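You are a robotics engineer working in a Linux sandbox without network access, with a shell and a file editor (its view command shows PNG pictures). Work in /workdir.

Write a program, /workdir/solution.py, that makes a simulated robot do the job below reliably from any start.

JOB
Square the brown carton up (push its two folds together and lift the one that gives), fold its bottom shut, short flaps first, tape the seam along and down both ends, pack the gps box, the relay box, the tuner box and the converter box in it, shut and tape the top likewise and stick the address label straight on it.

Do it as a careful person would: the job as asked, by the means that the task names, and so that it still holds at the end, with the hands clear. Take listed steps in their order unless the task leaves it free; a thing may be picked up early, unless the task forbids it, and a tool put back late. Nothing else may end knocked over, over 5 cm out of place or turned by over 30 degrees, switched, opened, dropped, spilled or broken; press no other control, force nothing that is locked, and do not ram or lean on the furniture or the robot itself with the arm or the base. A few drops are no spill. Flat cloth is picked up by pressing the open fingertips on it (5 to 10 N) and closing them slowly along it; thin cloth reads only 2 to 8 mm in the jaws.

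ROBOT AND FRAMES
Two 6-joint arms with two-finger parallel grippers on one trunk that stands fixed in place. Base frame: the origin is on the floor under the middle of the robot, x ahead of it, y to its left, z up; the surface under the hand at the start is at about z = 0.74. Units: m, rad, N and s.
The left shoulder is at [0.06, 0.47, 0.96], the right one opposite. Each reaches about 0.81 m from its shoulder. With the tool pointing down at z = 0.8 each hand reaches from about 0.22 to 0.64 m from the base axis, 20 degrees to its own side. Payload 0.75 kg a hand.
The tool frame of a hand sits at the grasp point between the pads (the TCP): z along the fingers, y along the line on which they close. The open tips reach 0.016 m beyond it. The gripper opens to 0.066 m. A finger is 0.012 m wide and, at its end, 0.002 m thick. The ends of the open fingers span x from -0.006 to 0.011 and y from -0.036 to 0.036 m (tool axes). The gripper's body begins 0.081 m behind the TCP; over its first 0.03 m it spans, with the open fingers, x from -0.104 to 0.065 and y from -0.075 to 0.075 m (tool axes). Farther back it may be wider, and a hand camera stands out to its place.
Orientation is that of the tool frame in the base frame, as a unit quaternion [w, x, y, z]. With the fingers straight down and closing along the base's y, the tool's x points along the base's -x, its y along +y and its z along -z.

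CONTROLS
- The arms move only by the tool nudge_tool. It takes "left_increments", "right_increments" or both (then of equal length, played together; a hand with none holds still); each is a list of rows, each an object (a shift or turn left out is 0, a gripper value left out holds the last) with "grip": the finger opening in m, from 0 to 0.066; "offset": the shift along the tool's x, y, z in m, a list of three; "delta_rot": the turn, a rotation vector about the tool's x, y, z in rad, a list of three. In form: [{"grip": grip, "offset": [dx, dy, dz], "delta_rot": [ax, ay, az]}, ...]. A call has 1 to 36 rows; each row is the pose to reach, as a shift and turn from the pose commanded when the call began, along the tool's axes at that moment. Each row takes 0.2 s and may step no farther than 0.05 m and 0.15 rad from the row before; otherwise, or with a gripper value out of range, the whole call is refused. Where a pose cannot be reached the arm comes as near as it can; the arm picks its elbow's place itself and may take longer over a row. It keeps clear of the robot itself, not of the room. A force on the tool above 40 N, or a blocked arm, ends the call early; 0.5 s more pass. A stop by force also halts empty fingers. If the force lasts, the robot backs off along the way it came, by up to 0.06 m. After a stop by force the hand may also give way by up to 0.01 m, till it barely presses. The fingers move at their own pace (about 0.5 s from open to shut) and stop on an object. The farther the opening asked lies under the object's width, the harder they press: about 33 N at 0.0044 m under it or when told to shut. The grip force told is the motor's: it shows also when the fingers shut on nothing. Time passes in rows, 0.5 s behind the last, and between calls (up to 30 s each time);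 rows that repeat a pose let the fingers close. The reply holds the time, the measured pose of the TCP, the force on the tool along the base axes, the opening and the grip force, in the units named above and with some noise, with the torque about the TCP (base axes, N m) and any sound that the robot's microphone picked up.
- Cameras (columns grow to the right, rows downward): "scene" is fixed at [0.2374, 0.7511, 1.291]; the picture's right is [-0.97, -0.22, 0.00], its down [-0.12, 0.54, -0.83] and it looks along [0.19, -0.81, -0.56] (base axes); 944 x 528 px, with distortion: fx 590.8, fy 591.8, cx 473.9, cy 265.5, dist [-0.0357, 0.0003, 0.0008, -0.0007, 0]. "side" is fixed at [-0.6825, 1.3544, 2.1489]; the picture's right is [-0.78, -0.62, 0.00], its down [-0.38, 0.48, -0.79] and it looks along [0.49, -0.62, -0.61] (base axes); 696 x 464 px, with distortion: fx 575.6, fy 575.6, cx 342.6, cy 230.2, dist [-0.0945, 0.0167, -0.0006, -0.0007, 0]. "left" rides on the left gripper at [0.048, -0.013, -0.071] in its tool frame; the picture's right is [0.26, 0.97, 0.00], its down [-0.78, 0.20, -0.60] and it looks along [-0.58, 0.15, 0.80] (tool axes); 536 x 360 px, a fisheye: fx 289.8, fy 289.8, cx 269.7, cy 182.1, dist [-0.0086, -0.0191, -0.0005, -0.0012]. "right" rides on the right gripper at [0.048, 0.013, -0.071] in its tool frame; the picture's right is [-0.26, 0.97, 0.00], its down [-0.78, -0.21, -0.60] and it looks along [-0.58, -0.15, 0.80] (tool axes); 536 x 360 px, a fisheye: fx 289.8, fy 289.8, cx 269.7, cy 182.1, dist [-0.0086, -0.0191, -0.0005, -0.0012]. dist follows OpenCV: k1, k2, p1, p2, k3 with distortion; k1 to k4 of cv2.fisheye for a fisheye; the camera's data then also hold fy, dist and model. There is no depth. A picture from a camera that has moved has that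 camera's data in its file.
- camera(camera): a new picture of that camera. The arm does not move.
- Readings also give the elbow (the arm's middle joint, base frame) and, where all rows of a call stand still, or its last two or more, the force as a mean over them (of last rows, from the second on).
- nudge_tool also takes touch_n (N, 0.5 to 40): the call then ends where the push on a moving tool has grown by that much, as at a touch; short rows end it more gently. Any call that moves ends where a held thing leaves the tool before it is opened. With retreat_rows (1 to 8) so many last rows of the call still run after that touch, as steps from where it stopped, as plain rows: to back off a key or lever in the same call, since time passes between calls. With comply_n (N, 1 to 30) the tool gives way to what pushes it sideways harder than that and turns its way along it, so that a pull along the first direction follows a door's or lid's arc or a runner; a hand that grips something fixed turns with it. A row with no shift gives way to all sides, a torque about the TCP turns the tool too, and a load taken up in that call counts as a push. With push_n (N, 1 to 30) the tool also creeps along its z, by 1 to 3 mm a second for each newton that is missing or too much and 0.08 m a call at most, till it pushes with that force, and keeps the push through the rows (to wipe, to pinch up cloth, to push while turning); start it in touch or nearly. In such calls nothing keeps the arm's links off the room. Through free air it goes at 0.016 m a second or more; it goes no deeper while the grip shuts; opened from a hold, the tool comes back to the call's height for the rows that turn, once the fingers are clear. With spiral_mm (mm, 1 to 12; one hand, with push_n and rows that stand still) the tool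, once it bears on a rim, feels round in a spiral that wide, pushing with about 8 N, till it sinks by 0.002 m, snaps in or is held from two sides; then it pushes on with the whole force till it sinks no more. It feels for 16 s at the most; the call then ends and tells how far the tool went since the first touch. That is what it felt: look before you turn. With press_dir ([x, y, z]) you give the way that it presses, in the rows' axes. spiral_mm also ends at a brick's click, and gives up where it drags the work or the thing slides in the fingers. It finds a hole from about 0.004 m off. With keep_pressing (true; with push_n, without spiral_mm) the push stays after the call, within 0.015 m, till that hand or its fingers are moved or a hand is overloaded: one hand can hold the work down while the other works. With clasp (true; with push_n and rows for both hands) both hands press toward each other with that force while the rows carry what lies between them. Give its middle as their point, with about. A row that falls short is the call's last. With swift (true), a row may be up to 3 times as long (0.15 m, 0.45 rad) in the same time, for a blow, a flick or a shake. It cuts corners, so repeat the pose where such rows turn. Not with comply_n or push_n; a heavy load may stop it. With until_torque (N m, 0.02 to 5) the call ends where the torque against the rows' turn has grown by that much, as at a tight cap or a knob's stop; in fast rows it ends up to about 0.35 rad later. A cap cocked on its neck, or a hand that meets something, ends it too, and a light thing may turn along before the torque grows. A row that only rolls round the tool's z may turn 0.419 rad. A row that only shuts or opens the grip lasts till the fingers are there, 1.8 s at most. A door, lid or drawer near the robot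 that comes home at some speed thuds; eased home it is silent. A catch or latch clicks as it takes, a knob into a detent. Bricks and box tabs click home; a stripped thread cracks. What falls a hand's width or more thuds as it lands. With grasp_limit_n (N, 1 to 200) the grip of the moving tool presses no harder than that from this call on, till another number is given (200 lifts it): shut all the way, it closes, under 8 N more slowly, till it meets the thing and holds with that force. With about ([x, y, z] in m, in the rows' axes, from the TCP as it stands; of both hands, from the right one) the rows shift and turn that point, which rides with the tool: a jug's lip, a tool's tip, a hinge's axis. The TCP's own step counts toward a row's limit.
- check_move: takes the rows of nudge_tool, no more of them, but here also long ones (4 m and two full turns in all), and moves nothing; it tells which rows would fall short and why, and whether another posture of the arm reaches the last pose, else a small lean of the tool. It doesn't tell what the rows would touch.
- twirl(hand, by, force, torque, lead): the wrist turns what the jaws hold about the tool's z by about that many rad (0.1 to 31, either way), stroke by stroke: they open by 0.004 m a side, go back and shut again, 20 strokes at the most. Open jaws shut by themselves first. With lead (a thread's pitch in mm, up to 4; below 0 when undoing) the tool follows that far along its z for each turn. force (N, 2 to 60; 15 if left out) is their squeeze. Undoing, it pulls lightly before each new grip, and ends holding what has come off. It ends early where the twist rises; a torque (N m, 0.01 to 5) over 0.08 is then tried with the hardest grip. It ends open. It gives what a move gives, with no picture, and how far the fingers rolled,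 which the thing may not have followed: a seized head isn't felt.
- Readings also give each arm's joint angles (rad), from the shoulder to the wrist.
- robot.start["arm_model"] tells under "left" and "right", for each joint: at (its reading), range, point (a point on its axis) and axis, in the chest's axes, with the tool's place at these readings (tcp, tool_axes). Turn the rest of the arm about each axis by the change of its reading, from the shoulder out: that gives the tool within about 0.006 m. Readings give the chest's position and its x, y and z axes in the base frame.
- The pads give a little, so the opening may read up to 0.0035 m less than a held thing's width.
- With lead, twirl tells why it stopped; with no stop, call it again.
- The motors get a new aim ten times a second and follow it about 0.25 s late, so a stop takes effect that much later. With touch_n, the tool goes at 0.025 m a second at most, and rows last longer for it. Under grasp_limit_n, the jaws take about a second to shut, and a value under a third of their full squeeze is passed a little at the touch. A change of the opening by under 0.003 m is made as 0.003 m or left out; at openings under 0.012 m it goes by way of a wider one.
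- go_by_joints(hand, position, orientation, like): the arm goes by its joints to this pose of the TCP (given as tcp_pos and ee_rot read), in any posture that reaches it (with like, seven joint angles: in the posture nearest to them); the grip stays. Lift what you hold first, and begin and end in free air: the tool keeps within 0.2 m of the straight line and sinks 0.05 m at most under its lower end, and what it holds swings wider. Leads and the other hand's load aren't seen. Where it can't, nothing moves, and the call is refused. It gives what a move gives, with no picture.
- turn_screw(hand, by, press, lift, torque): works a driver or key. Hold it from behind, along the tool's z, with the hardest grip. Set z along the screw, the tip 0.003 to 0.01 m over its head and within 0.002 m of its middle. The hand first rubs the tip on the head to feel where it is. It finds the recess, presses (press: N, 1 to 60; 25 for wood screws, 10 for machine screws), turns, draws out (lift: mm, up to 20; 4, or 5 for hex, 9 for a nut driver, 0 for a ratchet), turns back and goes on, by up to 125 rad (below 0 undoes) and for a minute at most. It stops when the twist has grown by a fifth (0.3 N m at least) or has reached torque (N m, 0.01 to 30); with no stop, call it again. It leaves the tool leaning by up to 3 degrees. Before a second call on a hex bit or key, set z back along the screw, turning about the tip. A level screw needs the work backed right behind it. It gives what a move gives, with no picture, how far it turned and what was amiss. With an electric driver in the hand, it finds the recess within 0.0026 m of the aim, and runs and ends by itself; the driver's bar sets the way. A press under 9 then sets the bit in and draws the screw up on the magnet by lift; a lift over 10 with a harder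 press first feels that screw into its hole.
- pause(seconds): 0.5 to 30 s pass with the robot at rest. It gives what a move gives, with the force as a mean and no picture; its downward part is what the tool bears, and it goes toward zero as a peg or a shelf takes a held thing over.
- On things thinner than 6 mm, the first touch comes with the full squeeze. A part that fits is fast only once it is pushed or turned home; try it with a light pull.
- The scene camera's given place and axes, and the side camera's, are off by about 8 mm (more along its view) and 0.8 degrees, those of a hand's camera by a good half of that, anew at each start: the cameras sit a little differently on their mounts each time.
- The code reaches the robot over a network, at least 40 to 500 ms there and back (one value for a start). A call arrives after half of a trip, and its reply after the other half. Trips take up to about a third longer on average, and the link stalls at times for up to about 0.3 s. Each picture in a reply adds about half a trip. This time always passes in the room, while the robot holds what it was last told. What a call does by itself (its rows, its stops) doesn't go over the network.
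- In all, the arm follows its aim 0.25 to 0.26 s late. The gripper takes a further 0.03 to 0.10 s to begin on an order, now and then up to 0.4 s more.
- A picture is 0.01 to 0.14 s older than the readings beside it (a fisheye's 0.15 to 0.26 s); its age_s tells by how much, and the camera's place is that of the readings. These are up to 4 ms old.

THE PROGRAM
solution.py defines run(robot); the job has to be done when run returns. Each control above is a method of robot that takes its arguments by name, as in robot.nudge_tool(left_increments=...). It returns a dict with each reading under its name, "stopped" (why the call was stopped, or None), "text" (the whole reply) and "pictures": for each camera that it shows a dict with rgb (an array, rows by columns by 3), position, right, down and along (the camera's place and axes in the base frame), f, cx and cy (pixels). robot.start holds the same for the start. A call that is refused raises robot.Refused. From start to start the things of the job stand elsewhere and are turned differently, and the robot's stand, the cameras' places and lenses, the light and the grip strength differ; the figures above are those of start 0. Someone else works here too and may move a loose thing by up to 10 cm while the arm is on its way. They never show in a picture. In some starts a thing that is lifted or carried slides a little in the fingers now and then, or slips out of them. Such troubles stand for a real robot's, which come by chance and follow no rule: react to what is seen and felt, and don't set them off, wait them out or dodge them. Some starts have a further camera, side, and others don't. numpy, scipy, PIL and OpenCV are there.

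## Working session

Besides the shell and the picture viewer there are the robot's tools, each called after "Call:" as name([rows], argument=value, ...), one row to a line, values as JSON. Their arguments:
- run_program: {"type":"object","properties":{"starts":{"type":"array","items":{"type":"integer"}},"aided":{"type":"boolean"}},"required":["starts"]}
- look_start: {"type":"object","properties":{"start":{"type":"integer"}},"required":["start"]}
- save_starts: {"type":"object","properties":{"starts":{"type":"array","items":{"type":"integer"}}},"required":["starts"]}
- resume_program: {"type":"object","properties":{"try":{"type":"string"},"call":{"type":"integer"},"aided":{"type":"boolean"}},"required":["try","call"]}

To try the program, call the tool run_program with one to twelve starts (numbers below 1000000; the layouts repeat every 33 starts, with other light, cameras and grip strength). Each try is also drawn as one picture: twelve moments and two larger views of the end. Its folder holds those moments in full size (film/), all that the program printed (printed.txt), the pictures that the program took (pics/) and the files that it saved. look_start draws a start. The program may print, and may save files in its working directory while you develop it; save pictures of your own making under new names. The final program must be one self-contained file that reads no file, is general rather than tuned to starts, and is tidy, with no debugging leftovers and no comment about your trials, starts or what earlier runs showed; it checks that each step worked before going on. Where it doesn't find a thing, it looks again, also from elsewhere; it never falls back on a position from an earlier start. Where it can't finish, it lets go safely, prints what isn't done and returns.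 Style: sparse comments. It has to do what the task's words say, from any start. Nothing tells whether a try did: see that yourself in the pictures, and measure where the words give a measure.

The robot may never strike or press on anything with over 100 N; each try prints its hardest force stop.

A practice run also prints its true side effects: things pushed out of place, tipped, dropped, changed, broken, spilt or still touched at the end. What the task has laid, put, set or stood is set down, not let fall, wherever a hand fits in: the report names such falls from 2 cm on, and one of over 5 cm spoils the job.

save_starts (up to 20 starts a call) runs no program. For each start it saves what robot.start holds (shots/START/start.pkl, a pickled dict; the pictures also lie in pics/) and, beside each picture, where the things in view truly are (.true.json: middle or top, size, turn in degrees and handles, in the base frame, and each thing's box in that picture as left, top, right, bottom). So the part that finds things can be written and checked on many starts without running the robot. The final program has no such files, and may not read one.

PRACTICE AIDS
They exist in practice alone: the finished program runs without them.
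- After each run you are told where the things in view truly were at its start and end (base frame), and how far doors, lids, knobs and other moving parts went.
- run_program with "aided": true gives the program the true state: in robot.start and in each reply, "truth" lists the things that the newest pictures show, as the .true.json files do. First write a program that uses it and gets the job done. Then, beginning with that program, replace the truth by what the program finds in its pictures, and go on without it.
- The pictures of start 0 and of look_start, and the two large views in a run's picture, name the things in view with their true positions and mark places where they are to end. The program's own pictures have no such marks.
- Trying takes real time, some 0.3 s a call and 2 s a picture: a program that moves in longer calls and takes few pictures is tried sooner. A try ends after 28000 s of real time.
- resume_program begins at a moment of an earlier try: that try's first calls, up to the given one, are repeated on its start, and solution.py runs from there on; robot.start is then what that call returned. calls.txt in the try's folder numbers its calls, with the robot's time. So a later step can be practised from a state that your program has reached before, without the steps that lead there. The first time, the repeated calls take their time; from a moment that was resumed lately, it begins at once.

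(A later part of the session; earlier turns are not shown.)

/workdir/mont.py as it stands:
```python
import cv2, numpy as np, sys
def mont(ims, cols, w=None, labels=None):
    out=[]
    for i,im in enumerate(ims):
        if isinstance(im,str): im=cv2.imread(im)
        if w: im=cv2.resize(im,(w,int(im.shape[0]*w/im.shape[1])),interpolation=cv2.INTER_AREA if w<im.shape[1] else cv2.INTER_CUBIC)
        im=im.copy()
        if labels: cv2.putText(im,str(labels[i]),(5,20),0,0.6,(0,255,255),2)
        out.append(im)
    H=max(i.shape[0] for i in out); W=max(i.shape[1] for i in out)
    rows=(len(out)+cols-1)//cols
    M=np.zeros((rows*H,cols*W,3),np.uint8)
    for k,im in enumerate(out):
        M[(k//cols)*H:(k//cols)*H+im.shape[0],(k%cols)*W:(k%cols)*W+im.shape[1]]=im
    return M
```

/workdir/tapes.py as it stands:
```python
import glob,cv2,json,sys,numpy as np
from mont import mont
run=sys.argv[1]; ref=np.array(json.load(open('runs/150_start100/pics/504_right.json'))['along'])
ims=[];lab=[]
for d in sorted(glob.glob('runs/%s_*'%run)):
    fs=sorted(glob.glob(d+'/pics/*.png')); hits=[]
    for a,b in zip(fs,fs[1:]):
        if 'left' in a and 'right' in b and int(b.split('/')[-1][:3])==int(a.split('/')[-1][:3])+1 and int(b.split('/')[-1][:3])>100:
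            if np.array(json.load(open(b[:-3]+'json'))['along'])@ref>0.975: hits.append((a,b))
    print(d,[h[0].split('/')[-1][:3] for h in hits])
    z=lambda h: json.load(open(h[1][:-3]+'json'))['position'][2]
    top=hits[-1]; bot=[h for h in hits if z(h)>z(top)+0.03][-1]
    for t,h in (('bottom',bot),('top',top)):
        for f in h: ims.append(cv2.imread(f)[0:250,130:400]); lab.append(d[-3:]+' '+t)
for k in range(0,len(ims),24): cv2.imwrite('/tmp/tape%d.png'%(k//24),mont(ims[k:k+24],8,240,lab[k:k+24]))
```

View /tmp/m1.png

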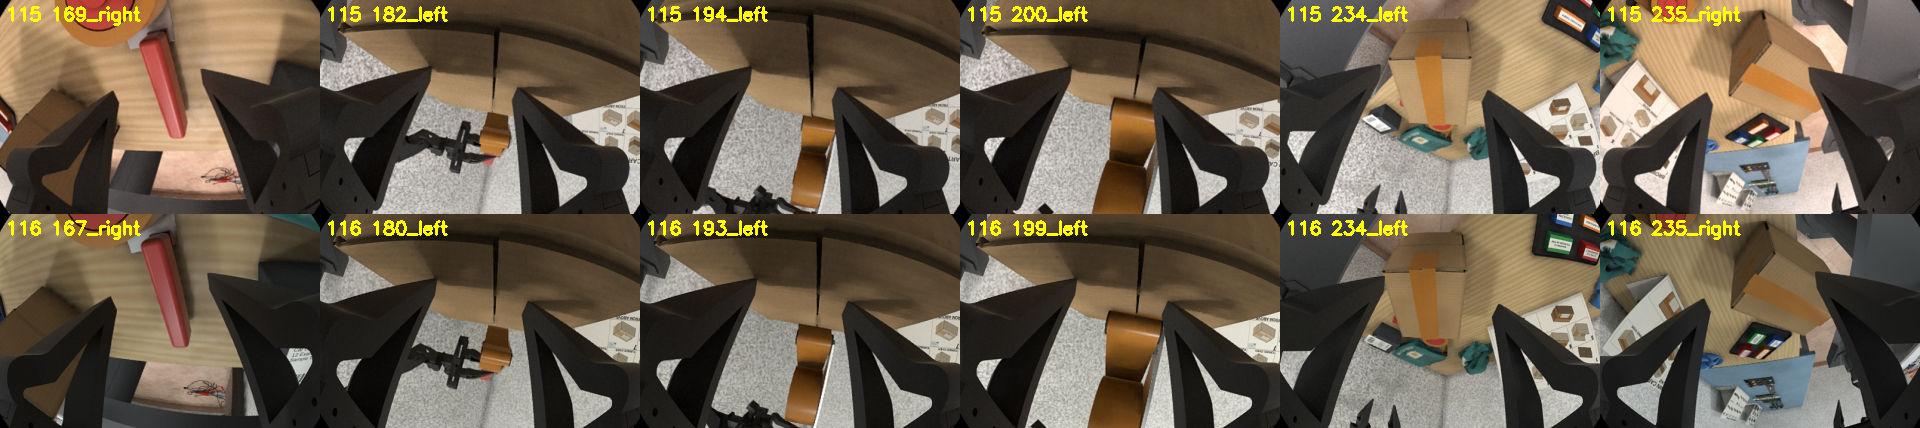

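View /tmp/m2.png

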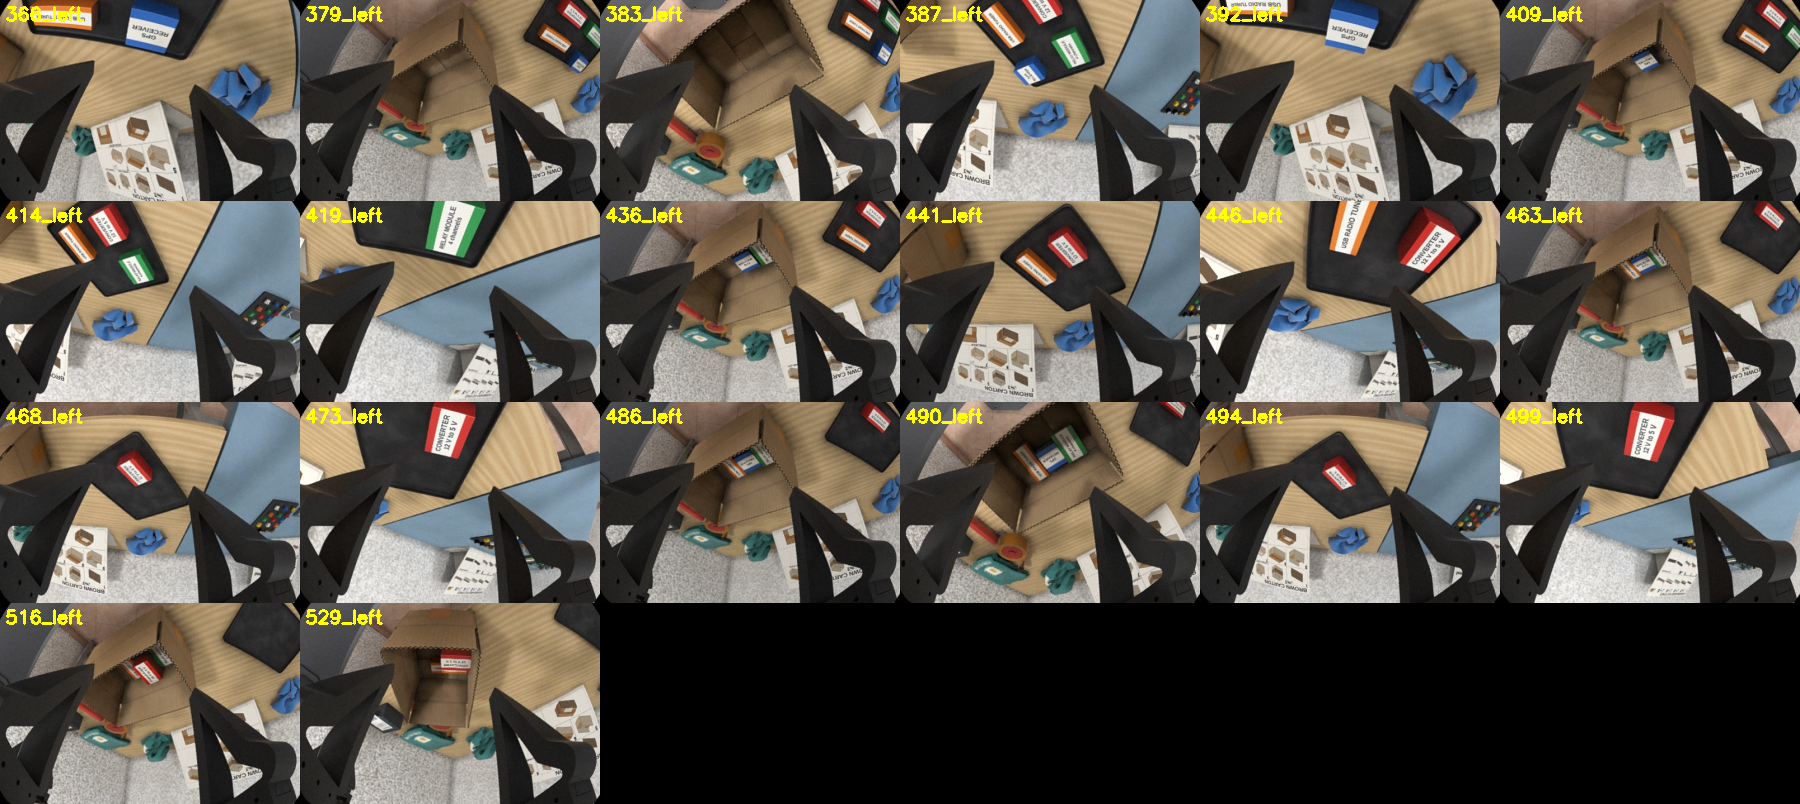

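```bash
cd /workdir; python3 - <<'E'
import glob,cv2,numpy as np
from mont import mont
fs=['runs/151_start115/pics/%s.png'%n for n in ('234_left','235_right','316_left','317_right')]+['runs/151_start116/pics/%s.png'%n for n in ('234_left','235_right','311_left','312_right')]
ims=[np.uint8(np.clip(cv2.imread(f)[0:220,150:390]*1.4,0,255)) for f in fs]
cv2.imwrite('/tmp/m1.png',mont(ims,4,420,[f.split('/')[1][-3:]+' '+f.split('/')[-1][:-4] for f in fs]))
E
sed -n 160,215p runs/151_start116/calls.txt | tr '\n' ';' | cut -c1-1500
```

```text
160 331.5 s nudge_tool;161 332.9 s nudge_tool;162 336.4 s nudge_tool;163 339.4 s nudge_tool;164 340.5 s pause;165 340.5 s camera;166 342.7 s nudge_tool;167 344.7 s nudge_tool;168 346.6 s nudge_tool;169 347.6 s pause;170 347.7 s camera;171 351.3 s nudge_tool;172 354.6 s nudge_tool;173 356.9 s nudge_tool;174 360.8 s nudge_tool;175 368.8 s nudge_tool;176 371.0 s nudge_tool;177 372.0 s nudge_tool;178 373.0 s nudge_tool;179 374.4 s nudge_tool;180 375.8 s nudge_tool;181 376.8 s nudge_tool;182 377.8 s nudge_tool;183 383.1 s nudge_tool;184 385.1 s nudge_tool;185 390.8 s nudge_tool;186 392.0 s nudge_tool;187 395.9 s nudge_tool;188 397.3 s nudge_tool;189 402.5 s nudge_tool;190 403.9 s nudge_tool;191 406.5 s nudge_tool;192 414.2 s nudge_tool;193 415.3 s pause;194 415.4 s camera;195 418.4 s nudge_tool;196 419.5 s pause;197 419.6 s camera;198 419.7 s camera;199 426.7 s nudge_tool;200 427.7 s pause;201 427.8 s camera;202 427.9 s camera;203 430.2 s nudge_tool;204 433.8 s nudge_tool;205 436.2 s nudge_tool;206 437.3 s pause;207 437.4 s camera;208 440.3 s nudge_tool;209 441.4 s pause;210 441.5 s camera;211 449.6 s nudge_tool;212 451.0 s nudge_tool;213 452.0 s nudge_tool;214 453.0 s nudge_tool;215 454.1 s pause;
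```

View /tmp/m1.png

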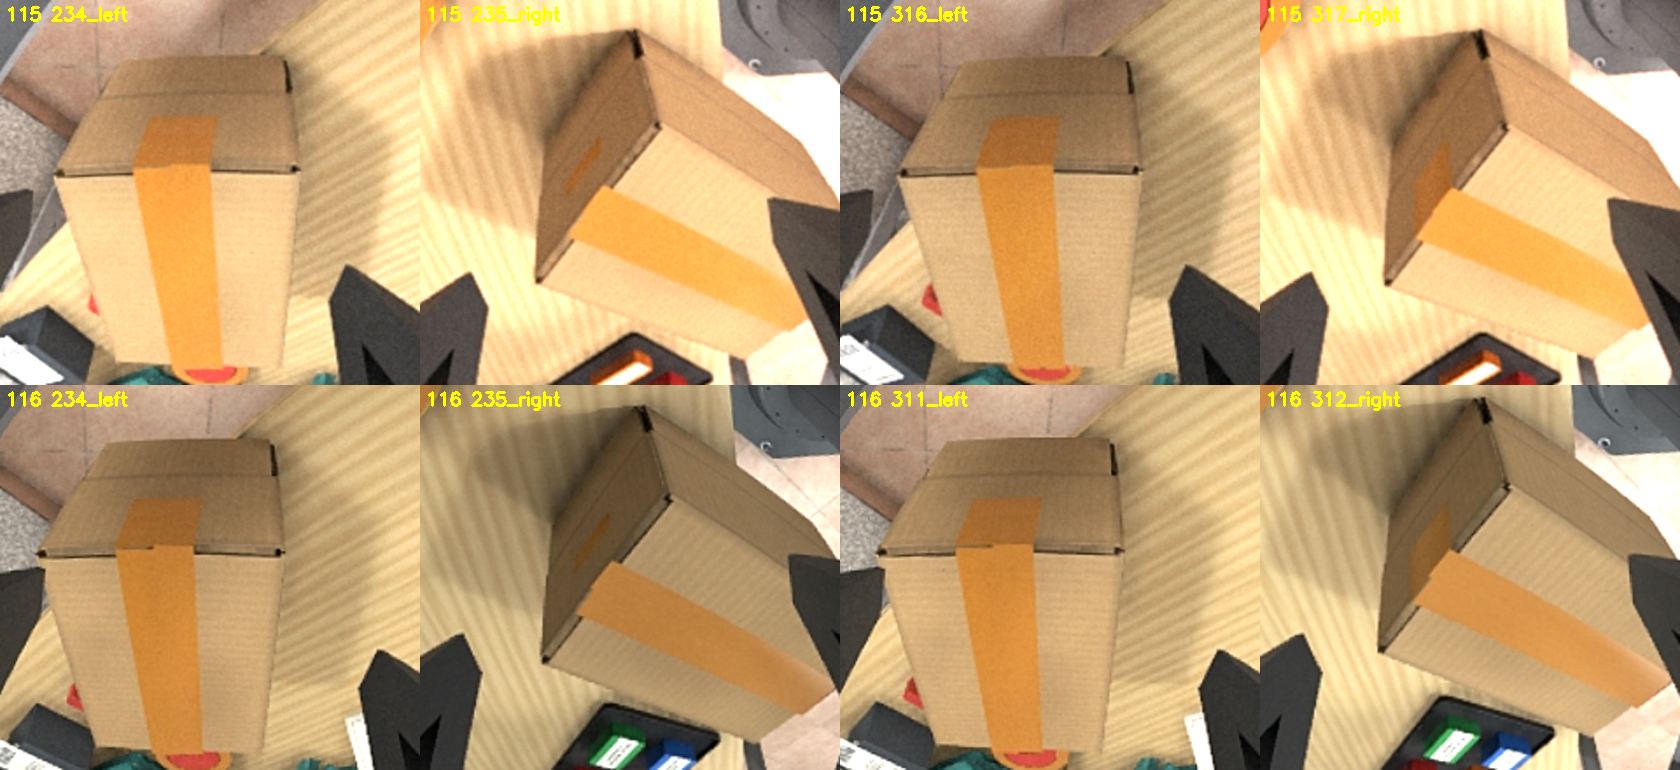

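```bash
cd /workdir
cmp solution.py solution_151.py && echo same
```

```text
same
```

Call:
run_program(starts=[124,125,126,127,128,129,130,131,132,133,134,135])

```text
start 124: the program ran to its end; ended at 1131 s after 558 calls; force stops 0; side effects: none; picture: runs/152_start124/film.png
truly, at the start (base frame, m): brown carton middle [0.404, 0.039, 0.742], turned -77.0 degrees; gps box middle [0.396, 0.326, 0.76], turned -20.0 degrees; brown carton inside top [0.36, 0.028, 0.818], turned -77.0 degrees; relay box middle [0.483, 0.303, 0.757], turned -20.0 degrees; tuner box middle [0.436, 0.443, 0.756], turned -20.0 degrees; converter box middle [0.526, 0.417, 0.762], turned -20.0 degrees; address label middle [0.377, -0.506, 0.815], turned -72.0 degrees; brown carton left wall middle [0.396, 0.073, 0.748], turned to 2.0 degrees (shut 90.0, open 0.0); brown carton left bottom flap middle [0.313, 0.053, 0.748], turned to 0.0 degrees (shut 90.0, open 0.0); brown carton left top flap middle [0.478, 0.092, 0.748], turned to 0.0 degrees (shut 90.0, open 0.0); black order tray middle [0.462, 0.375, 0.747], turned -20.0 degrees; brown carton front bottom flap middle [0.317, 0.018, 0.742], turned to 0.0 degrees (shut 90.0, open 0.0); brown carton back bottom flap middle [0.352, -0.128, 0.751], turned to 0.0 degrees (shut 90.0, open 0.0); brown carton front top flap middle [0.49, 0.059, 0.742], turned to 0.0 degrees (shut 90.0, open 0.0); brown carton back wall middle [0.438, -0.107, 0.751], turned to 178.0 degrees (shut 90.0, open 0.0); brown carton back top flap middle [0.525, -0.087, 0.751], turned to 0.0 degrees (shut 90.0, open 0.0)
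truly, at the end (base frame, m): brown carton middle [0.438, 0.007, 0.792], turned -41.0 degrees; gps box middle [0.418, -0.019, 0.759], turned 50.0 degrees; brown carton inside top [0.388, -0.05, 0.748], turned -41.0 degrees; relay box middle [0.36, 0.007, 0.76], turned 138.0 degrees; tuner box middle [0.441, -0.064, 0.759], turned -39.0 degrees; converter box middle [0.411, -0.018, 0.793], turned -41.0 degrees; address label middle [0.402, -0.025, 0.845], turned 50.0 degrees; brown carton left top flap middle [0.331, -0.001, 0.838], turned to 92.0 degrees (shut 90.0, open 0.0); brown carton back top flap middle [0.36, -0.077, 0.843], turned to 90.2 degrees (shut 90.0, open 0.0); brown carton left wall middle [0.302, 0.025, 0.792], turned to 91.1 degrees (shut 90.0, open 0.0); brown carton front top flap middle [0.413, -0.021, 0.843], turned to 90.5 degrees (shut 90.0, open 0.0); brown carton back wall middle [0.334, -0.106, 0.792], turned to 88.9 degrees (shut 90.0, open 0.0); brown carton right top flap middle [0.442, -0.097, 0.837], turned to 93.7 degrees (shut 90.0, open 0.0); brown carton left bottom flap middle [0.331, -0.001, 0.745], turned to 89.7 degrees (shut 90.0, open 0.0); brown carton right wall middle [0.47, -0.123, 0.792], turned to 91.1 degrees (shut 90.0, open 0.0); brown carton back bottom flap middle [0.36, -0.077, 0.742], turned to 90.0 degrees (shut 90.0, open 0.0)
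truly, parts that move: brown carton left wall turns from 90 (shut) to 0 (open) degrees: 2 at the start, 2 to 135 on the way, 91.1 at the end; brown carton left bottom flap turns from 90 (shut) to 0 (open) degrees: 0 at the start, 0 to 149.1 on the way, 89.7 at the end; brown carton left top flap turns from 90 (shut) to 0 (open) degrees: 0 at the start, 0 to 148.3 on the way, 92 at the end; brown carton front bottom flap turns from 90 (shut) to 0 (open) degrees: 0 at the start, -1.6 to 90.5 on the way, 90 at the end; brown carton back bottom flap turns from 90 (shut) to 0 (open) degrees: 0 at the start, -0.8 to 90.5 on the way, 90 at the end; brown carton front top flap turns from 90 (shut) to 0 (open) degrees: 0 at the start, -1.1 to 90.6 on the way, 90.5 at the end; brown carton back wall turns from 90 (shut) to 0 (open) degrees: 178 at the start, 45 to 178 on the way, 88.9 at the end; brown carton back top flap turns from 90 (shut) to 0 (open) degrees: 0 at the start, -3.8 to 90.5 on the way, 90.2 at the end
Letting go: stopped in row 5 (left hand): the held thing left the tool; the commanded pose is now the measured one
Letting go: stopped in row 5 (left hand): the held thing left the tool; the commanded pose is now the measured one

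start 125: the program ran to its end; ended at 999 s after 505 calls; force stops 0; side effects: none; picture: runs/152_start125/film.png
truly, at the start (base frame, m): brown carton middle [0.402, 0.056, 0.742], turned -92.0 degrees; gps box middle [0.503, 0.367, 0.76], turned 132.0 degrees; brown carton inside top [0.357, 0.057, 0.818], turned -92.0 degrees; relay box middle [0.436, 0.428, 0.757], turned 132.0 degrees; tuner box middle [0.414, 0.282, 0.756], turned 132.0 degrees; converter box middle [0.346, 0.346, 0.762], turned 132.0 degrees; address label middle [0.336, -0.515, 0.815], turned -97.0 degrees; black order tray middle [0.422, 0.354, 0.747], turned 132.0 degrees; brown carton back bottom flap middle [0.308, -0.091, 0.751], turned to 0.0 degrees (shut 90.0, open 0.0); brown carton front bottom flap middle [0.313, 0.059, 0.742], turned to 0.0 degrees (shut 90.0, open 0.0); brown carton left bottom flap middle [0.318, 0.094, 0.748], turned to 0.0 degrees (shut 90.0, open 0.0); brown carton back wall middle [0.397, -0.094, 0.751], turned to 178.0 degrees (shut 90.0, open 0.0); brown carton left wall middle [0.403, 0.091, 0.748], turned to 2.0 degrees (shut 90.0, open 0.0); brown carton left top flap middle [0.488, 0.088, 0.748], turned to 0.0 degrees (shut 90.0, open 0.0); brown carton back top flap middle [0.486, -0.097, 0.751], turned to 0.0 degrees (shut 90.0, open 0.0); brown carton front top flap middle [0.49, 0.053, 0.742], turned to 0.0 degrees (shut 90.0, open 0.0)
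truly, at the end (base frame, m): brown carton middle [0.453, -0.009, 0.792], turned -46.0 degrees; gps box middle [0.422, -0.037, 0.759], turned -137.0 degrees; brown carton inside top [0.397, -0.062, 0.748], turned -46.0 degrees; relay box middle [0.376, 0.001, 0.76], turned 133.0 degrees; tuner box middle [0.451, -0.086, 0.759], turned 140.0 degrees; converter box middle [0.417, -0.036, 0.793], turned 133.0 degrees; address label middle [0.418, -0.043, 0.845], turned 43.0 degrees; brown carton left top flap middle [0.345, -0.008, 0.837], turned to 93.4 degrees (shut 90.0, open 0.0); brown carton back top flap middle [0.367, -0.087, 0.843], turned to 90.3 degrees (shut 90.0, open 0.0); brown carton left wall middle [0.319, 0.02, 0.792], turned to 91.0 degrees (shut 90.0, open 0.0); brown carton back wall middle [0.34, -0.113, 0.792], turned to 89.0 degrees (shut 90.0, open 0.0); brown carton front top flap middle [0.425, -0.035, 0.843], turned to 90.6 degrees (shut 90.0, open 0.0); brown carton right top flap middle [0.448, -0.114, 0.835], turned to 95.8 degrees (shut 90.0, open 0.0); brown carton left bottom flap middle [0.345, -0.008, 0.745], turned to 89.7 degrees (shut 90.0, open 0.0); brown carton right wall middle [0.473, -0.142, 0.792], turned to 91.0 degrees (shut 90.0, open 0.0); brown carton back bottom flap middle [0.367, -0.087, 0.742], turned to 90.0 degrees (shut 90.0, open 0.0)
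truly, parts that move: brown carton back bottom flap turns from 90 (shut) to 0 (open) degrees: 0 at the start, 0 to 90.7 on the way, 90 at the end; brown carton front bottom flap turns from 90 (shut) to 0 (open) degrees: 0 at the start, -0.6 to 90.6 on the way, 90 at the end; brown carton left bottom flap turns from 90 (shut) to 0 (open) degrees: 0 at the start, 0 to 147.3 on the way, 89.7 at the end; brown carton back wall turns from 90 (shut) to 0 (open) degrees: 178 at the start, 45 to 178 on the way, 89 at the end; brown carton left wall turns from 90 (shut) to 0 (open) degrees: 2 at the start, 2 to 135 on the way, 91 at the end; brown carton left top flap turns from 90 (shut) to 0 (open) degrees: 0 at the start, 0 to 148.2 on the way, 93.4 at the end; brown carton back top flap turns from 90 (shut) to 0 (open) degrees: 0 at the start, -3.9 to 90.6 on the way, 90.3 at the end; brown carton front top flap turns from 90 (shut) to 0 (open) degrees: 0 at the start, -3.1 to 90.7 on the way, 90.6 at the end

start 126: the program ran to its end; ended at 1025 s after 494 calls; force stops 0; side effects: none; picture: runs/152_start126/film.png
truly, at the start (base frame, m): brown carton middle [0.348, 0.038, 0.742], turned -92.0 degrees; gps box middle [0.332, 0.311, 0.76], turned -10.0 degrees; brown carton inside top [0.304, 0.039, 0.818], turned -92.0 degrees; relay box middle [0.422, 0.303, 0.757], turned -10.0 degrees; tuner box middle [0.351, 0.433, 0.756], turned -10.0 degrees; converter box middle [0.443, 0.424, 0.762], turned -10.0 degrees; address label middle [0.332, -0.503, 0.815], turned -86.0 degrees; brown carton back wall middle [0.344, -0.112, 0.751], turned to 178.0 degrees (shut 90.0, open 0.0); brown carton left wall middle [0.349, 0.073, 0.748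], turned to 2.0 degrees (shut 90.0, open 0.0); brown carton front top flap middle [0.437, 0.035, 0.742], turned to 0.0 degrees (shut 90.0, open 0.0); brown carton left top flap middle [0.434, 0.07, 0.748], turned to 0.0 degrees (shut 90.0, open 0.0); brown carton back top flap middle [0.433, -0.115, 0.751], turned to 0.0 degrees (shut 90.0, open 0.0); brown carton front bottom flap middle [0.26, 0.04, 0.742], turned to 0.0 degrees (shut 90.0, open 0.0); brown carton left bottom flap middle [0.265, 0.075, 0.748], turned to 0.0 degrees (shut 90.0, open 0.0); brown carton back bottom flap middle [0.255, -0.11, 0.751], turned to 0.0 degrees (shut 90.0, open 0.0); black order tray middle [0.388, 0.37, 0.747], turned -10.0 degrees
truly, at the end (base frame, m): brown carton middle [0.451, 0.001, 0.792], turned -47.0 degrees; gps box middle [0.425, -0.03, 0.759], turned 42.0 degrees; brown carton inside top [0.395, -0.051, 0.748], turned -47.0 degrees; relay box middle [0.363, 0.005, 0.76], turned 132.0 degrees; tuner box middle [0.443, -0.081, 0.759], turned -47.0 degrees; converter box middle [0.417, -0.029, 0.793], turned -46.0 degrees; address label middle [0.417, -0.029, 0.845], turned 43.0 degrees; brown carton left top flap middle [0.348, 0.002, 0.839], turned to 90.7 degrees (shut 90.0, open 0.0); brown carton back top flap middle [0.37, -0.081, 0.843], turned to 90.0 degrees (shut 90.0, open 0.0); brown carton left wall middle [0.321, 0.029, 0.792], turned to 87.8 degrees (shut 90.0, open 0.0); brown carton front top flap middle [0.423, -0.025, 0.843], turned to 90.3 degrees (shut 90.0, open 0.0); brown carton back wall middle [0.342, -0.107, 0.792], turned to 92.2 degrees (shut 90.0, open 0.0); brown carton right top flap middle [0.446, -0.108, 0.839], turned to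 90.4 degrees (shut 90.0, open 0.0); brown carton left bottom flap middle [0.348, 0.002, 0.745], turned to 89.7 degrees (shut 90.0, open 0.0); brown carton right wall middle [0.473, -0.135, 0.792], turned to 87.8 degrees (shut 90.0, open 0.0); brown carton back bottom flap middle [0.37, -0.081, 0.742], turned to 90.0 degrees (shut 90.0, open 0.0)
truly, parts that move: brown carton back wall turns from 90 (shut) to 0 (open) degrees: 178 at the start, 45 to 178 on the way, 92.2 at the end; brown carton left wall turns from 90 (shut) to 0 (open) degrees: 2 at the start, 2 to 135 on the way, 87.8 at the end; brown carton front top flap turns from 90 (shut) to 0 (open) degrees: 0 at the start, -1.3 to 90.4 on the way, 90.3 at the end; brown carton left top flap turns from 90 (shut) to 0 (open) degrees: 0 at the start, -0.7 to 149.2 on the way, 90.7 at the end; brown carton back top flap turns from 90 (shut) to 0 (open) degrees: 0 at the start, -0.8 to 90.4 on the way, 90 at the end; brown carton front bottom flap turns from 90 (shut) to 0 (open) degrees: 0 at the start, 0 to 90.4 on the way, 90 at the end; brown carton left bottom flap turns from 90 (shut) to 0 (open) degrees: 0 at the start, 0 to 149.1 on the way, 89.7 at the end; brown carton back bottom flap turns from 90 (shut) to 0 (open) degrees: 0 at the start, -0.7 to 90.4 on the way, 90 at the end

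start 127: the program ran to its end; ended at 1093 s after 486 calls; force stops 0; side effects: none; picture: runs/152_start127/film.png
truly, at the start (base frame, m): brown carton middle [0.421, -0.009, 0.742], turned -76.0 degrees; gps box middle [0.417, 0.345, 0.76], turned -95.0 degrees; brown carton inside top [0.378, -0.019, 0.818], turned -76.0 degrees; relay box middle [0.417, 0.254, 0.757], turned -95.0 degrees; tuner box middle [0.54, 0.336, 0.756], turned -95.0 degrees; converter box middle [0.538, 0.243, 0.762], turned -95.0 degrees; address label middle [0.384, -0.556, 0.815], turned -79.0 degrees; black order tray middle [0.481, 0.294, 0.747], turned -95.0 degrees; brown carton back bottom flap middle [0.37, -0.175, 0.751], turned to 0.0 degrees (shut 90.0, open 0.0); brown carton left wall middle [0.413, 0.025, 0.748], turned to 2.0 degrees (shut 90.0, open 0.0); brown carton front bottom flap middle [0.335, -0.03, 0.742], turned to 0.0 degrees (shut 90.0, open 0.0); brown carton left bottom flap middle [0.33, 0.006, 0.748], turned to 0.0 degrees (shut 90.0, open 0.0); brown carton left top flap middle [0.495, 0.045, 0.748], turned to 0.0 degrees (shut 90.0, open 0.0); brown carton back wall middle [0.456, -0.154, 0.751], turned to 178.0 degrees (shut 90.0, open 0.0); brown carton front top flap middle [0.507, 0.012, 0.742], turned to 0.0 degrees (shut 90.0, open 0.0); brown carton back top flap middle [0.543, -0.134, 0.751], turned to 0.0 degrees (shut 90.0, open 0.0)
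truly, at the end (base frame, m): brown carton middle [0.44, -0.004, 0.792], turned -42.0 degrees; gps box middle [0.416, -0.033, 0.759], turned 49.0 degrees; brown carton inside top [0.388, -0.061, 0.748], turned -42.0 degrees; relay box middle [0.366, -0.002, 0.76], turned -41.0 degrees; tuner box middle [0.441, -0.075, 0.759], turned -39.0 degrees; converter box middle [0.414, -0.035, 0.793], turned -42.0 degrees; address label middle [0.403, -0.034, 0.845], turned 49.0 degrees; brown carton left top flap middle [0.333, -0.011, 0.836], turned to 95.2 degrees (shut 90.0, open 0.0); brown carton back top flap middle [0.361, -0.088, 0.843], turned to 90.5 degrees (shut 90.0, open 0.0); brown carton left wall middle [0.305, 0.015, 0.792], turned to 90.4 degrees (shut 90.0, open 0.0); brown carton front top flap middle [0.414, -0.032, 0.843], turned to 90.7 degrees (shut 90.0, open 0.0); brown carton back wall middle [0.336, -0.117, 0.792], turned to 89.6 degrees (shut 90.0, open 0.0); brown carton right top flap middle [0.443, -0.109, 0.835], turned to 96.8 degrees (shut 90.0, open 0.0); brown carton left bottom flap middle [0.333, -0.011, 0.745], turned to 89.7 degrees (shut 90.0, open 0.0); brown carton right wall middle [0.47, -0.135, 0.792], turned to 90.4 degrees (shut 90.0, open 0.0); brown carton back bottom flap middle [0.361, -0.088, 0.742], turned to 90.0 degrees (shut 90.0, open 0.0)
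truly, parts that move: brown carton back bottom flap turns from 90 (shut) to 0 (open) degrees: 0 at the start, 0 to 90.7 on the way, 90 at the end; brown carton left wall turns from 90 (shut) to 0 (open) degrees: 2 at the start, 2 to 135 on the way, 90.4 at the end; brown carton front bottom flap turns from 90 (shut) to 0 (open) degrees: 0 at the start, -1.9 to 90.8 on the way, 90 at the end; brown carton left bottom flap turns from 90 (shut) to 0 (open) degrees: 0 at the start, -0.2 to 148.2 on the way, 89.7 at the end; brown carton left top flap turns from 90 (shut) to 0 (open) degrees: 0 at the start, 0 to 148.9 on the way, 95.2 at the end; brown carton back wall turns from 90 (shut) to 0 (open) degrees: 178 at the start, 45 to 178 on the way, 89.6 at the end; brown carton front top flap turns from 90 (shut) to 0 (open) degrees: 0 at the start, -1.3 to 91 on the way, 90.7 at the end; brown carton back top flap turns from 90 (shut) to 0 (open) degrees: 0 at the start, 0 to 90.9 on the way, 90.5 at the end

start 128: the program ran to its end; ended at 984 s after 493 calls; force stops 0; side effects: none; picture: runs/152_start128/film.png
truly, at the start (base frame, m): brown carton middle [0.458, 0.037, 0.742], turned -90.0 degrees; gps box middle [0.409, 0.355, 0.76], turned -73.0 degrees; brown carton inside top [0.413, 0.037, 0.818], turned -90.0 degrees; relay box middle [0.443, 0.272, 0.757], turned -73.0 degrees; tuner box middle [0.526, 0.394, 0.756], turned -73.0 degrees; converter box middle [0.559, 0.307, 0.762], turned -73.0 degrees; address label middle [0.392, -0.478, 0.815], turned -90.0 degrees; black order tray middle [0.487, 0.332, 0.747], turned -73.0 degrees; brown carton back bottom flap middle [0.369, -0.113, 0.751], turned to 0.0 degrees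 (shut 90.0, open 0.0); brown carton left wall middle [0.458, 0.072, 0.748], turned to 2.0 degrees (shut 90.0, open 0.0); brown carton front bottom flap middle [0.369, 0.037, 0.742], turned to 0.0 degrees (shut 90.0, open 0.0); brown carton left top flap middle [0.543, 0.072, 0.748], turned to 0.0 degrees (shut 90.0, open 0.0); brown carton left bottom flap middle [0.373, 0.072, 0.748], turned to 0.0 degrees (shut 90.0, open 0.0); brown carton back wall middle [0.458, -0.113, 0.751], turned to 178.0 degrees (shut 90.0, open 0.0); brown carton front top flap middle [0.547, 0.037, 0.742], turned to 0.0 degrees (shut 90.0, open 0.0); blue cloth middle [0.781, 0.425, 0.762], its own corners [[0.7, 0.464, 0.749], [0.725, 0.434, 0.741], [0.827, 0.326, 0.741], [0.773, 0.507, 0.746]], 21% lying open
truly, at the end (base frame, m): brown carton middle [0.442, 0.01, 0.792], turned -44.0 degrees; gps box middle [0.418, -0.021, 0.759], turned 46.0 degrees; brown carton inside top [0.388, -0.045, 0.748], turned -44.0 degrees; relay box middle [0.368, 0.015, 0.76], turned -43.0 degrees; tuner box middle [0.446, -0.067, 0.759], turned -43.0 degrees; converter box middle [0.415, -0.016, 0.793], turned -44.0 degrees; address label middle [0.405, -0.025, 0.845], turned 46.0 degrees; brown carton left top flap middle [0.336, 0.006, 0.836], turned to 94.7 degrees (shut 90.0, open 0.0); brown carton back top flap middle [0.362, -0.074, 0.843], turned to 90.3 degrees (shut 90.0, open 0.0); brown carton left wall middle [0.308, 0.032, 0.792], turned to 89.4 degrees (shut 90.0, open 0.0); brown carton front top flap middle [0.415, -0.017, 0.843], turned to 90.6 degrees (shut 90.0, open 0.0); brown carton back wall middle [0.336, -0.102, 0.792], turned to 90.6 degrees (shut 90.0, open 0.0); brown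 carton right top flap middle [0.442, -0.097, 0.837], turned to 93.8 degrees (shut 90.0, open 0.0); brown carton left bottom flap middle [0.336, 0.006, 0.745], turned to 89.7 degrees (shut 90.0, open 0.0); brown carton right wall middle [0.469, -0.123, 0.792], turned to 89.4 degrees (shut 90.0, open 0.0); brown carton back bottom flap middle [0.362, -0.074, 0.742], turned to 90.0 degrees (shut 90.0, open 0.0)
truly, parts that move: brown carton back bottom flap turns from 90 (shut) to 0 (open) degrees: 0 at the start, -1 to 90.7 on the way, 90 at the end; brown carton left wall turns from 90 (shut) to 0 (open) degrees: 2 at the start, 2 to 135 on the way, 89.4 at the end; brown carton front bottom flap turns from 90 (shut) to 0 (open) degrees: 0 at the start, -0.2 to 90.6 on the way, 90 at the end; brown carton left top flap turns from 90 (shut) to 0 (open) degrees: 0 at the start, -1.2 to 149 on the way, 94.7 at the end; brown carton left bottom flap turns from 90 (shut) to 0 (open) degrees: 0 at the start, -0.8 to 148.8 on the way, 89.7 at the end; brown carton back wall turns from 90 (shut) to 0 (open) degrees: 178 at the start, 45 to 178 on the way, 90.6 at the end; brown carton front top flap turns from 90 (shut) to 0 (open) degrees: 0 at the start, -1.1 to 90.7 on the way, 90.6 at the end; brown carton back top flap turns from 90 (shut) to 0 (open) degrees: 0 at the start, -0.2 to 90.7 on the way, 90.3 at the end

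start 129: the program ran to its end; ended at 1128 s after 583 calls; force stops 0; side effects: none; picture: runs/152_start129/film.png
truly, at the start (base frame, m): brown carton middle [0.404, -0.03, 0.742], turned -76.0 degrees; gps box middle [0.349, 0.276, 0.76], turned -72.0 degrees; brown carton inside top [0.361, -0.041, 0.818], turned -76.0 degrees; relay box middle [0.384, 0.193, 0.757], turned -72.0 degrees; tuner box middle [0.465, 0.317, 0.756], turned -72.0 degrees; converter box middle [0.5, 0.23, 0.762], turned -72.0 degrees; address label middle [0.318, -0.558, 0.815], turned -104.0 degrees; brown carton back wall middle [0.441, -0.175, 0.751], turned to 178.0 degrees (shut 90.0, open 0.0); brown carton back bottom flap middle [0.355, -0.197, 0.751], turned to 0.0 degrees (shut 90.0, open 0.0); brown carton front bottom flap middle [0.318, -0.052, 0.742], turned to 0.0 degrees (shut 90.0, open 0.0); brown carton back top flap middle [0.527, -0.153, 0.751], turned to 0.0 degrees (shut 90.0, open 0.0); brown carton left wall middle [0.395, 0.004, 0.748], turned to 2.0 degrees (shut 90.0, open 0.0); brown carton left bottom flap middle [0.313, -0.017, 0.748], turned to 0.0 degrees (shut 90.0, open 0.0); brown carton front top flap middle [0.49, -0.008, 0.742], turned to 0.0 degrees (shut 90.0, open 0.0); brown carton left top flap middle [0.477, 0.025, 0.748], turned to 0.0 degrees (shut 90.0, open 0.0); black order tray middle [0.427, 0.254, 0.747], turned -72.0 degrees
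truly, at the end (base frame, m): brown carton middle [0.439, -0.003, 0.792], turned -47.0 degrees; gps box middle [0.404, -0.028, 0.759], turned 44.0 degrees; brown carton inside top [0.383, -0.056, 0.748], turned -47.0 degrees; relay box middle [0.358, 0.003, 0.76], turned -46.0 degrees; tuner box middle [0.424, -0.076, 0.759], turned -47.0 degrees; converter box middle [0.405, -0.035, 0.793], turned -47.0 degrees; address label middle [0.402, -0.036, 0.845], turned 44.0 degrees; brown carton left top flap middle [0.332, -0.001, 0.838], turned to 92.1 degrees (shut 90.0, open 0.0); brown carton back top flap middle [0.353, -0.08, 0.843], turned to 90.2 degrees (shut 90.0, open 0.0); brown carton left wall middle [0.306, 0.027, 0.792], turned to 90.9 degrees (shut 90.0, open 0.0); brown carton back wall middle [0.325, -0.106, 0.792], turned to 89.1 degrees (shut 90.0, open 0.0); brown carton front top flap middle [0.412, -0.029, 0.843], turned to 90.5 degrees (shut 90.0, open 0.0); brown carton right top flap middle [0.433, -0.108, 0.837], turned to 93.5 degrees (shut 90.0, open 0.0); brown carton left bottom flap middle [0.332, -0.002, 0.745], turned to 89.7 degrees (shut 90.0, open 0.0); brown carton right wall middle [0.459, -0.137, 0.792], turned to 90.9 degrees (shut 90.0, open 0.0); brown carton back bottom flap middle [0.353, -0.08, 0.742], turned to 90.0 degrees (shut 90.0, open 0.0)
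truly, parts that move: brown carton back wall turns from 90 (shut) to 0 (open) degrees: 178 at the start, 45 to 178 on the way, 89.1 at the end; brown carton back bottom flap turns from 90 (shut) to 0 (open) degrees: 0 at the start, -0.1 to 90.5 on the way, 90 at the end; brown carton front bottom flap turns from 90 (shut) to 0 (open) degrees: 0 at the start, 0 to 90.4 on the way, 90 at the end; brown carton back top flap turns from 90 (shut) to 0 (open) degrees: 0 at the start, 0 to 90.5 on the way, 90.2 at the end; brown carton left wall turns from 90 (shut) to 0 (open) degrees: 2 at the start, 2 to 135 on the way, 90.9 at the end; brown carton left bottom flap turns from 90 (shut) to 0 (open) degrees: 0 at the start, -0.3 to 150.5 on the way, 89.7 at the end; brown carton front top flap turns from 90 (shut) to 0 (open) degrees: 0 at the start, -1.7 to 90.6 on the way, 90.5 at the end; brown carton left top flap turns from 90 (shut) to 0 (open) degrees: 0 at the start, -1.2 to 149.1 on the way, 92.1 at the end
Letting go: the fingers missed the tuner box

start 130: the program ran to its end; ended at 940 s after 489 calls; force stops 0; side effects: none; picture: runs/152_start130/film.png
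truly, at the start (base frame, m): brown carton middle [0.388, 0.038, 0.742], turned -103.0 degrees; gps box middle [0.416, 0.272, 0.76], turned 28.0 degrees; brown carton inside top [0.344, 0.048, 0.818], turned -103.0 degrees; relay box middle [0.491, 0.322, 0.757], turned 28.0 degrees; tuner box middle [0.355, 0.379, 0.756], turned 28.0 degrees; converter box middle [0.433, 0.429, 0.762], turned 28.0 degrees; address label middle [0.328, -0.511, 0.815], turned -75.0 degrees; black order tray middle [0.423, 0.354, 0.747], turned 28.0 degrees; brown carton back wall middle [0.355, -0.108, 0.751], turned to 178.0 degrees (shut 90.0, open 0.0); brown carton back bottom flap middle [0.269, -0.089, 0.751], turned to 0.0 degrees (shut 90.0, open 0.0); brown carton left wall middle [0.396, 0.073, 0.748], turned to 2.0 degrees (shut 90.0, open 0.0); brown carton front bottom flap middle [0.301, 0.058, 0.742], turned to 0.0 degrees (shut 90.0, open 0.0); brown carton left bottom flap middle [0.313, 0.091, 0.748], turned to 0.0 degrees (shut 90.0, open 0.0); brown carton back top flap middle [0.442, -0.127, 0.751], turned to 0.0 degrees (shut 90.0, open 0.0); brown carton front top flap middle [0.475, 0.019, 0.742], turned to 0.0 degrees (shut 90.0, open 0.0); brown carton left top flap middle [0.478, 0.054, 0.748], turned to 0.0 degrees (shut 90.0, open 0.0)
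truly, at the end (base frame, m): brown carton middle [0.444, 0.006, 0.792], turned -45.0 degrees; gps box middle [0.42, -0.023, 0.759], turned 47.0 degrees; brown carton inside top [0.391, -0.048, 0.748], turned -45.0 degrees; relay box middle [0.37, 0.002, 0.76], turned 135.0 degrees; tuner box middle [0.443, -0.069, 0.759], turned 137.0 degrees; converter box middle [0.412, -0.025, 0.793], turned 136.0 degrees; address label middle [0.415, -0.032, 0.845], turned 46.0 degrees; brown carton left top flap middle [0.341, 0.002, 0.839], turned to 90.4 degrees (shut 90.0, open 0.0); brown carton back top flap middle [0.368, -0.08, 0.843], turned to 90.1 degrees (shut 90.0, open 0.0); brown carton left wall middle [0.313, 0.028, 0.792], turned to 87.5 degrees (shut 90.0, open 0.0); brown carton front top flap middle [0.418, -0.021, 0.843], turned to 90.3 degrees (shut 90.0, open 0.0); brown carton back wall middle [0.341, -0.108, 0.792], turned to 92.5 degrees (shut 90.0, open 0.0); brown carton right top flap middle [0.444, -0.104, 0.839], turned to 90.3 degrees (shut 90.0, open 0.0); brown carton left bottom flap middle [0.341, 0.002, 0.745], turned to 89.7 degrees (shut 90.0, open 0.0); brown carton right wall middle [0.473, -0.129, 0.792], turned to 87.5 degrees (shut 90.0, open 0.0); brown carton back bottom flap middle [0.368, -0.08, 0.742], turned to 90.0 degrees (shut 90.0, open 0.0)
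truly, parts that move: brown carton back wall turns from 90 (shut) to 0 (open) degrees: 178 at the start, 45 to 178 on the way, 92.5 at the end; brown carton back bottom flap turns from 90 (shut) to 0 (open) degrees: 0 at the start, -1 to 90.4 on the way, 90 at the end; brown carton left wall turns from 90 (shut) to 0 (open) degrees: 2 at the start, 2 to 135 on the way, 87.5 at the end; brown carton front bottom flap turns from 90 (shut) to 0 (open) degrees: 0 at the start, -1 to 90.4 on the way, 90 at the end; brown carton left bottom flap turns from 90 (shut) to 0 (open) degrees: 0 at the start, -0.8 to 148.2 on the way, 89.7 at the end; brown carton back top flap turns from 90 (shut) to 0 (open) degrees: 0 at the start, -0.4 to 90.4 on the way, 90.1 at the end; brown carton front top flap turns from 90 (shut) to 0 (open) degrees: 0 at the start, -1.6 to 90.4 on the way, 90.3 at the end; brown carton left top flap turns from 90 (shut) to 0 (open) degrees: 0 at the start, -0.2 to 149.2 on the way, 90.4 at the end

start 131: the program ran to its end; ended at 1229 s after 577 calls; force stops 0; side effects: none; picture: runs/152_start131/film.png
truly, at the start (base frame, m): brown carton middle [0.465, 0.042, 0.742], turned -97.0 degrees; gps box middle [0.502, 0.463, 0.76], turned -139.0 degrees; brown carton inside top [0.421, 0.048, 0.818], turned -97.0 degrees; relay box middle [0.439, 0.398, 0.757], turned -139.0 degrees; tuner box middle [0.585, 0.372, 0.756], turned -139.0 degrees; converter box middle [0.519, 0.306, 0.762], turned -139.0 degrees; address label middle [0.424, -0.515, 0.815], turned -81.0 degrees; black order tray middle [0.512, 0.382, 0.747], turned -139.0 degrees; brown carton back bottom flap middle [0.358, -0.095, 0.751], turned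 to 0.0 degrees (shut 90.0, open 0.0); brown carton front bottom flap middle [0.377, 0.054, 0.742], turned to 0.0 degrees (shut 90.0, open 0.0); brown carton back wall middle [0.446, -0.106, 0.751], turned to 178.0 degrees (shut 90.0, open 0.0); brown carton left bottom flap middle [0.386, 0.088, 0.748], turned to 0.0 degrees (shut 90.0, open 0.0); brown carton left wall middle [0.47, 0.077, 0.748], turned to 2.0 degrees (shut 90.0, open 0.0); brown carton back top flap middle [0.534, -0.118, 0.751], turned to 0.0 degrees (shut 90.0, open 0.0); brown carton front top flap middle [0.554, 0.031, 0.742], turned to 0.0 degrees (shut 90.0, open 0.0); brown carton left top flap middle [0.554, 0.066, 0.748], turned to 0.0 degrees (shut 90.0, open 0.0)
truly, at the end (base frame, m): brown carton middle [0.449, -0.009, 0.792], turned -44.0 degrees; gps box middle [0.419, -0.032, 0.759], turned -132.0 degrees; brown carton inside top [0.396, -0.064, 0.748], turned -44.0 degrees; relay box middle [0.374, -0.003, 0.76], turned -42.0 degrees; tuner box middle [0.441, -0.08, 0.759], turned -42.0 degrees; converter box middle [0.425, -0.037, 0.793], turned -44.0 degrees; address label middle [0.408, -0.042, 0.845], turned 46.0 degrees; brown carton left top flap middle [0.341, -0.013, 0.837], turned to 92.7 degrees (shut 90.0, open 0.0); brown carton back top flap middle [0.367, -0.091, 0.843], turned to 90.3 degrees (shut 90.0, open 0.0); brown carton left wall middle [0.314, 0.014, 0.792], turned to 90.9 degrees (shut 90.0, open 0.0); brown carton front top flap middle [0.423, -0.037, 0.843], turned to 90.5 degrees (shut 90.0, open 0.0); brown carton back wall middle [0.341, -0.118, 0.792], turned to 89.1 degrees (shut 90.0, open 0.0); brown carton right top flap middle [0.449, -0.114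, 0.836], turned to 94.4 degrees (shut 90.0, open 0.0); brown carton left bottom flap middle [0.341, -0.013, 0.745], turned to 89.7 degrees (shut 90.0, open 0.0); brown carton right wall middle [0.476, -0.141, 0.792], turned to 90.9 degrees (shut 90.0, open 0.0); brown carton back bottom flap middle [0.367, -0.091, 0.742], turned to 90.0 degrees (shut 90.0, open 0.0)
truly, parts that move: brown carton back bottom flap turns from 90 (shut) to 0 (open) degrees: 0 at the start, -0.3 to 90.6 on the way, 90 at the end; brown carton front bottom flap turns from 90 (shut) to 0 (open) degrees: 0 at the start, -1.3 to 90.7 on the way, 90 at the end; brown carton back wall turns from 90 (shut) to 0 (open) degrees: 178 at the start, 45 to 178 on the way, 89.1 at the end; brown carton left bottom flap turns from 90 (shut) to 0 (open) degrees: 0 at the start, 0 to 147.6 on the way, 89.7 at the end; brown carton left wall turns from 90 (shut) to 0 (open) degrees: 2 at the start, 2 to 135 on the way, 90.9 at the end; brown carton back top flap turns from 90 (shut) to 0 (open) degrees: 0 at the start, -3.8 to 90.6 on the way, 90.3 at the end; brown carton front top flap turns from 90 (shut) to 0 (open) degrees: 0 at the start, -1.1 to 90.7 on the way, 90.5 at the end; brown carton left top flap turns from 90 (shut) to 0 (open) degrees: 0 at the start, -1.2 to 149.2 on the way, 92.7 at the end

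start 132: the program ran to its end; ended at 1150 s after 492 calls; force stops 0; side effects: none; picture: runs/152_start132/film.png
truly, at the start (base frame, m): brown carton middle [0.408, -0.013, 0.742], turned -90.0 degrees; gps box middle [0.335, 0.333, 0.76], turned -81.0 degrees; brown carton inside top [0.363, -0.013, 0.818], turned -90.0 degrees; relay box middle [0.357, 0.245, 0.757], turned -81.0 degrees; tuner box middle [0.456, 0.355, 0.756], turned -81.0 degrees; converter box middle [0.477, 0.264, 0.762], turned -81.0 degrees; address label middle [0.342, -0.528, 0.815], turned -90.0 degrees; black order tray middle [0.409, 0.299, 0.747], turned -81.0 degrees; brown carton back bottom flap middle [0.319, -0.163, 0.751], turned to 0.0 degrees (shut 90.0, open 0.0); brown carton back wall middle [0.408, -0.163, 0.751], turned to 178.0 degrees (shut 90.0, open 0.0); brown carton front bottom flap middle [0.319, -0.013, 0.742], turned to 0.0 degrees (shut 90.0, open 0.0); brown carton left bottom flap middle [0.323, 0.022, 0.748], turned to 0.0 degrees (shut 90.0, open 0.0); brown carton left wall middle [0.408, 0.022, 0.748], turned to 2.0 degrees (shut 90.0, open 0.0); brown carton back top flap middle [0.497, -0.163, 0.751], turned to 0.0 degrees (shut 90.0, open 0.0); brown carton front top flap middle [0.497, -0.013, 0.742], turned to 0.0 degrees (shut 90.0, open 0.0); brown carton left top flap middle [0.493, 0.022, 0.748], turned to 0.0 degrees (shut 90.0, open 0.0)
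truly, at the end (base frame, m): brown carton middle [0.449, 0.007, 0.792], turned -41.0 degrees; gps box middle [0.425, -0.023, 0.759], turned 50.0 degrees; brown carton inside top [0.398, -0.051, 0.748], turned -41.0 degrees; relay box middle [0.367, 0.001, 0.76], turned -42.0 degrees; tuner box middle [0.451, -0.065, 0.759], turned -40.0 degrees; converter box middle [0.412, -0.023, 0.793], turned -42.0 degrees; address label middle [0.413, -0.031, 0.845], turned 50.0 degrees; brown carton left top flap middle [0.342, -0.002, 0.836], turned to 95.1 degrees (shut 90.0, open 0.0); brown carton back top flap middle [0.372, -0.079, 0.843], turned to 90.4 degrees (shut 90.0, open 0.0); brown carton left wall middle [0.314, 0.023, 0.792], turned to 90.3 degrees (shut 90.0, open 0.0); brown carton front top flap middle [0.424, -0.022, 0.843], turned to 90.7 degrees (shut 90.0, open 0.0); brown carton back wall middle [0.346, -0.108, 0.792], turned to 89.7 degrees (shut 90.0, open 0.0); brown carton right top flap middle [0.453, -0.099, 0.835], turned to 96.3 degrees (shut 90.0, open 0.0); brown carton left bottom flap middle [0.342, -0.002, 0.745], turned to 89.7 degrees (shut 90.0, open 0.0); brown carton right wall middle [0.482, -0.125, 0.792], turned to 90.3 degrees (shut 90.0, open 0.0); brown carton back bottom flap middle [0.372, -0.079, 0.742], turned to 90.0 degrees (shut 90.0, open 0.0)
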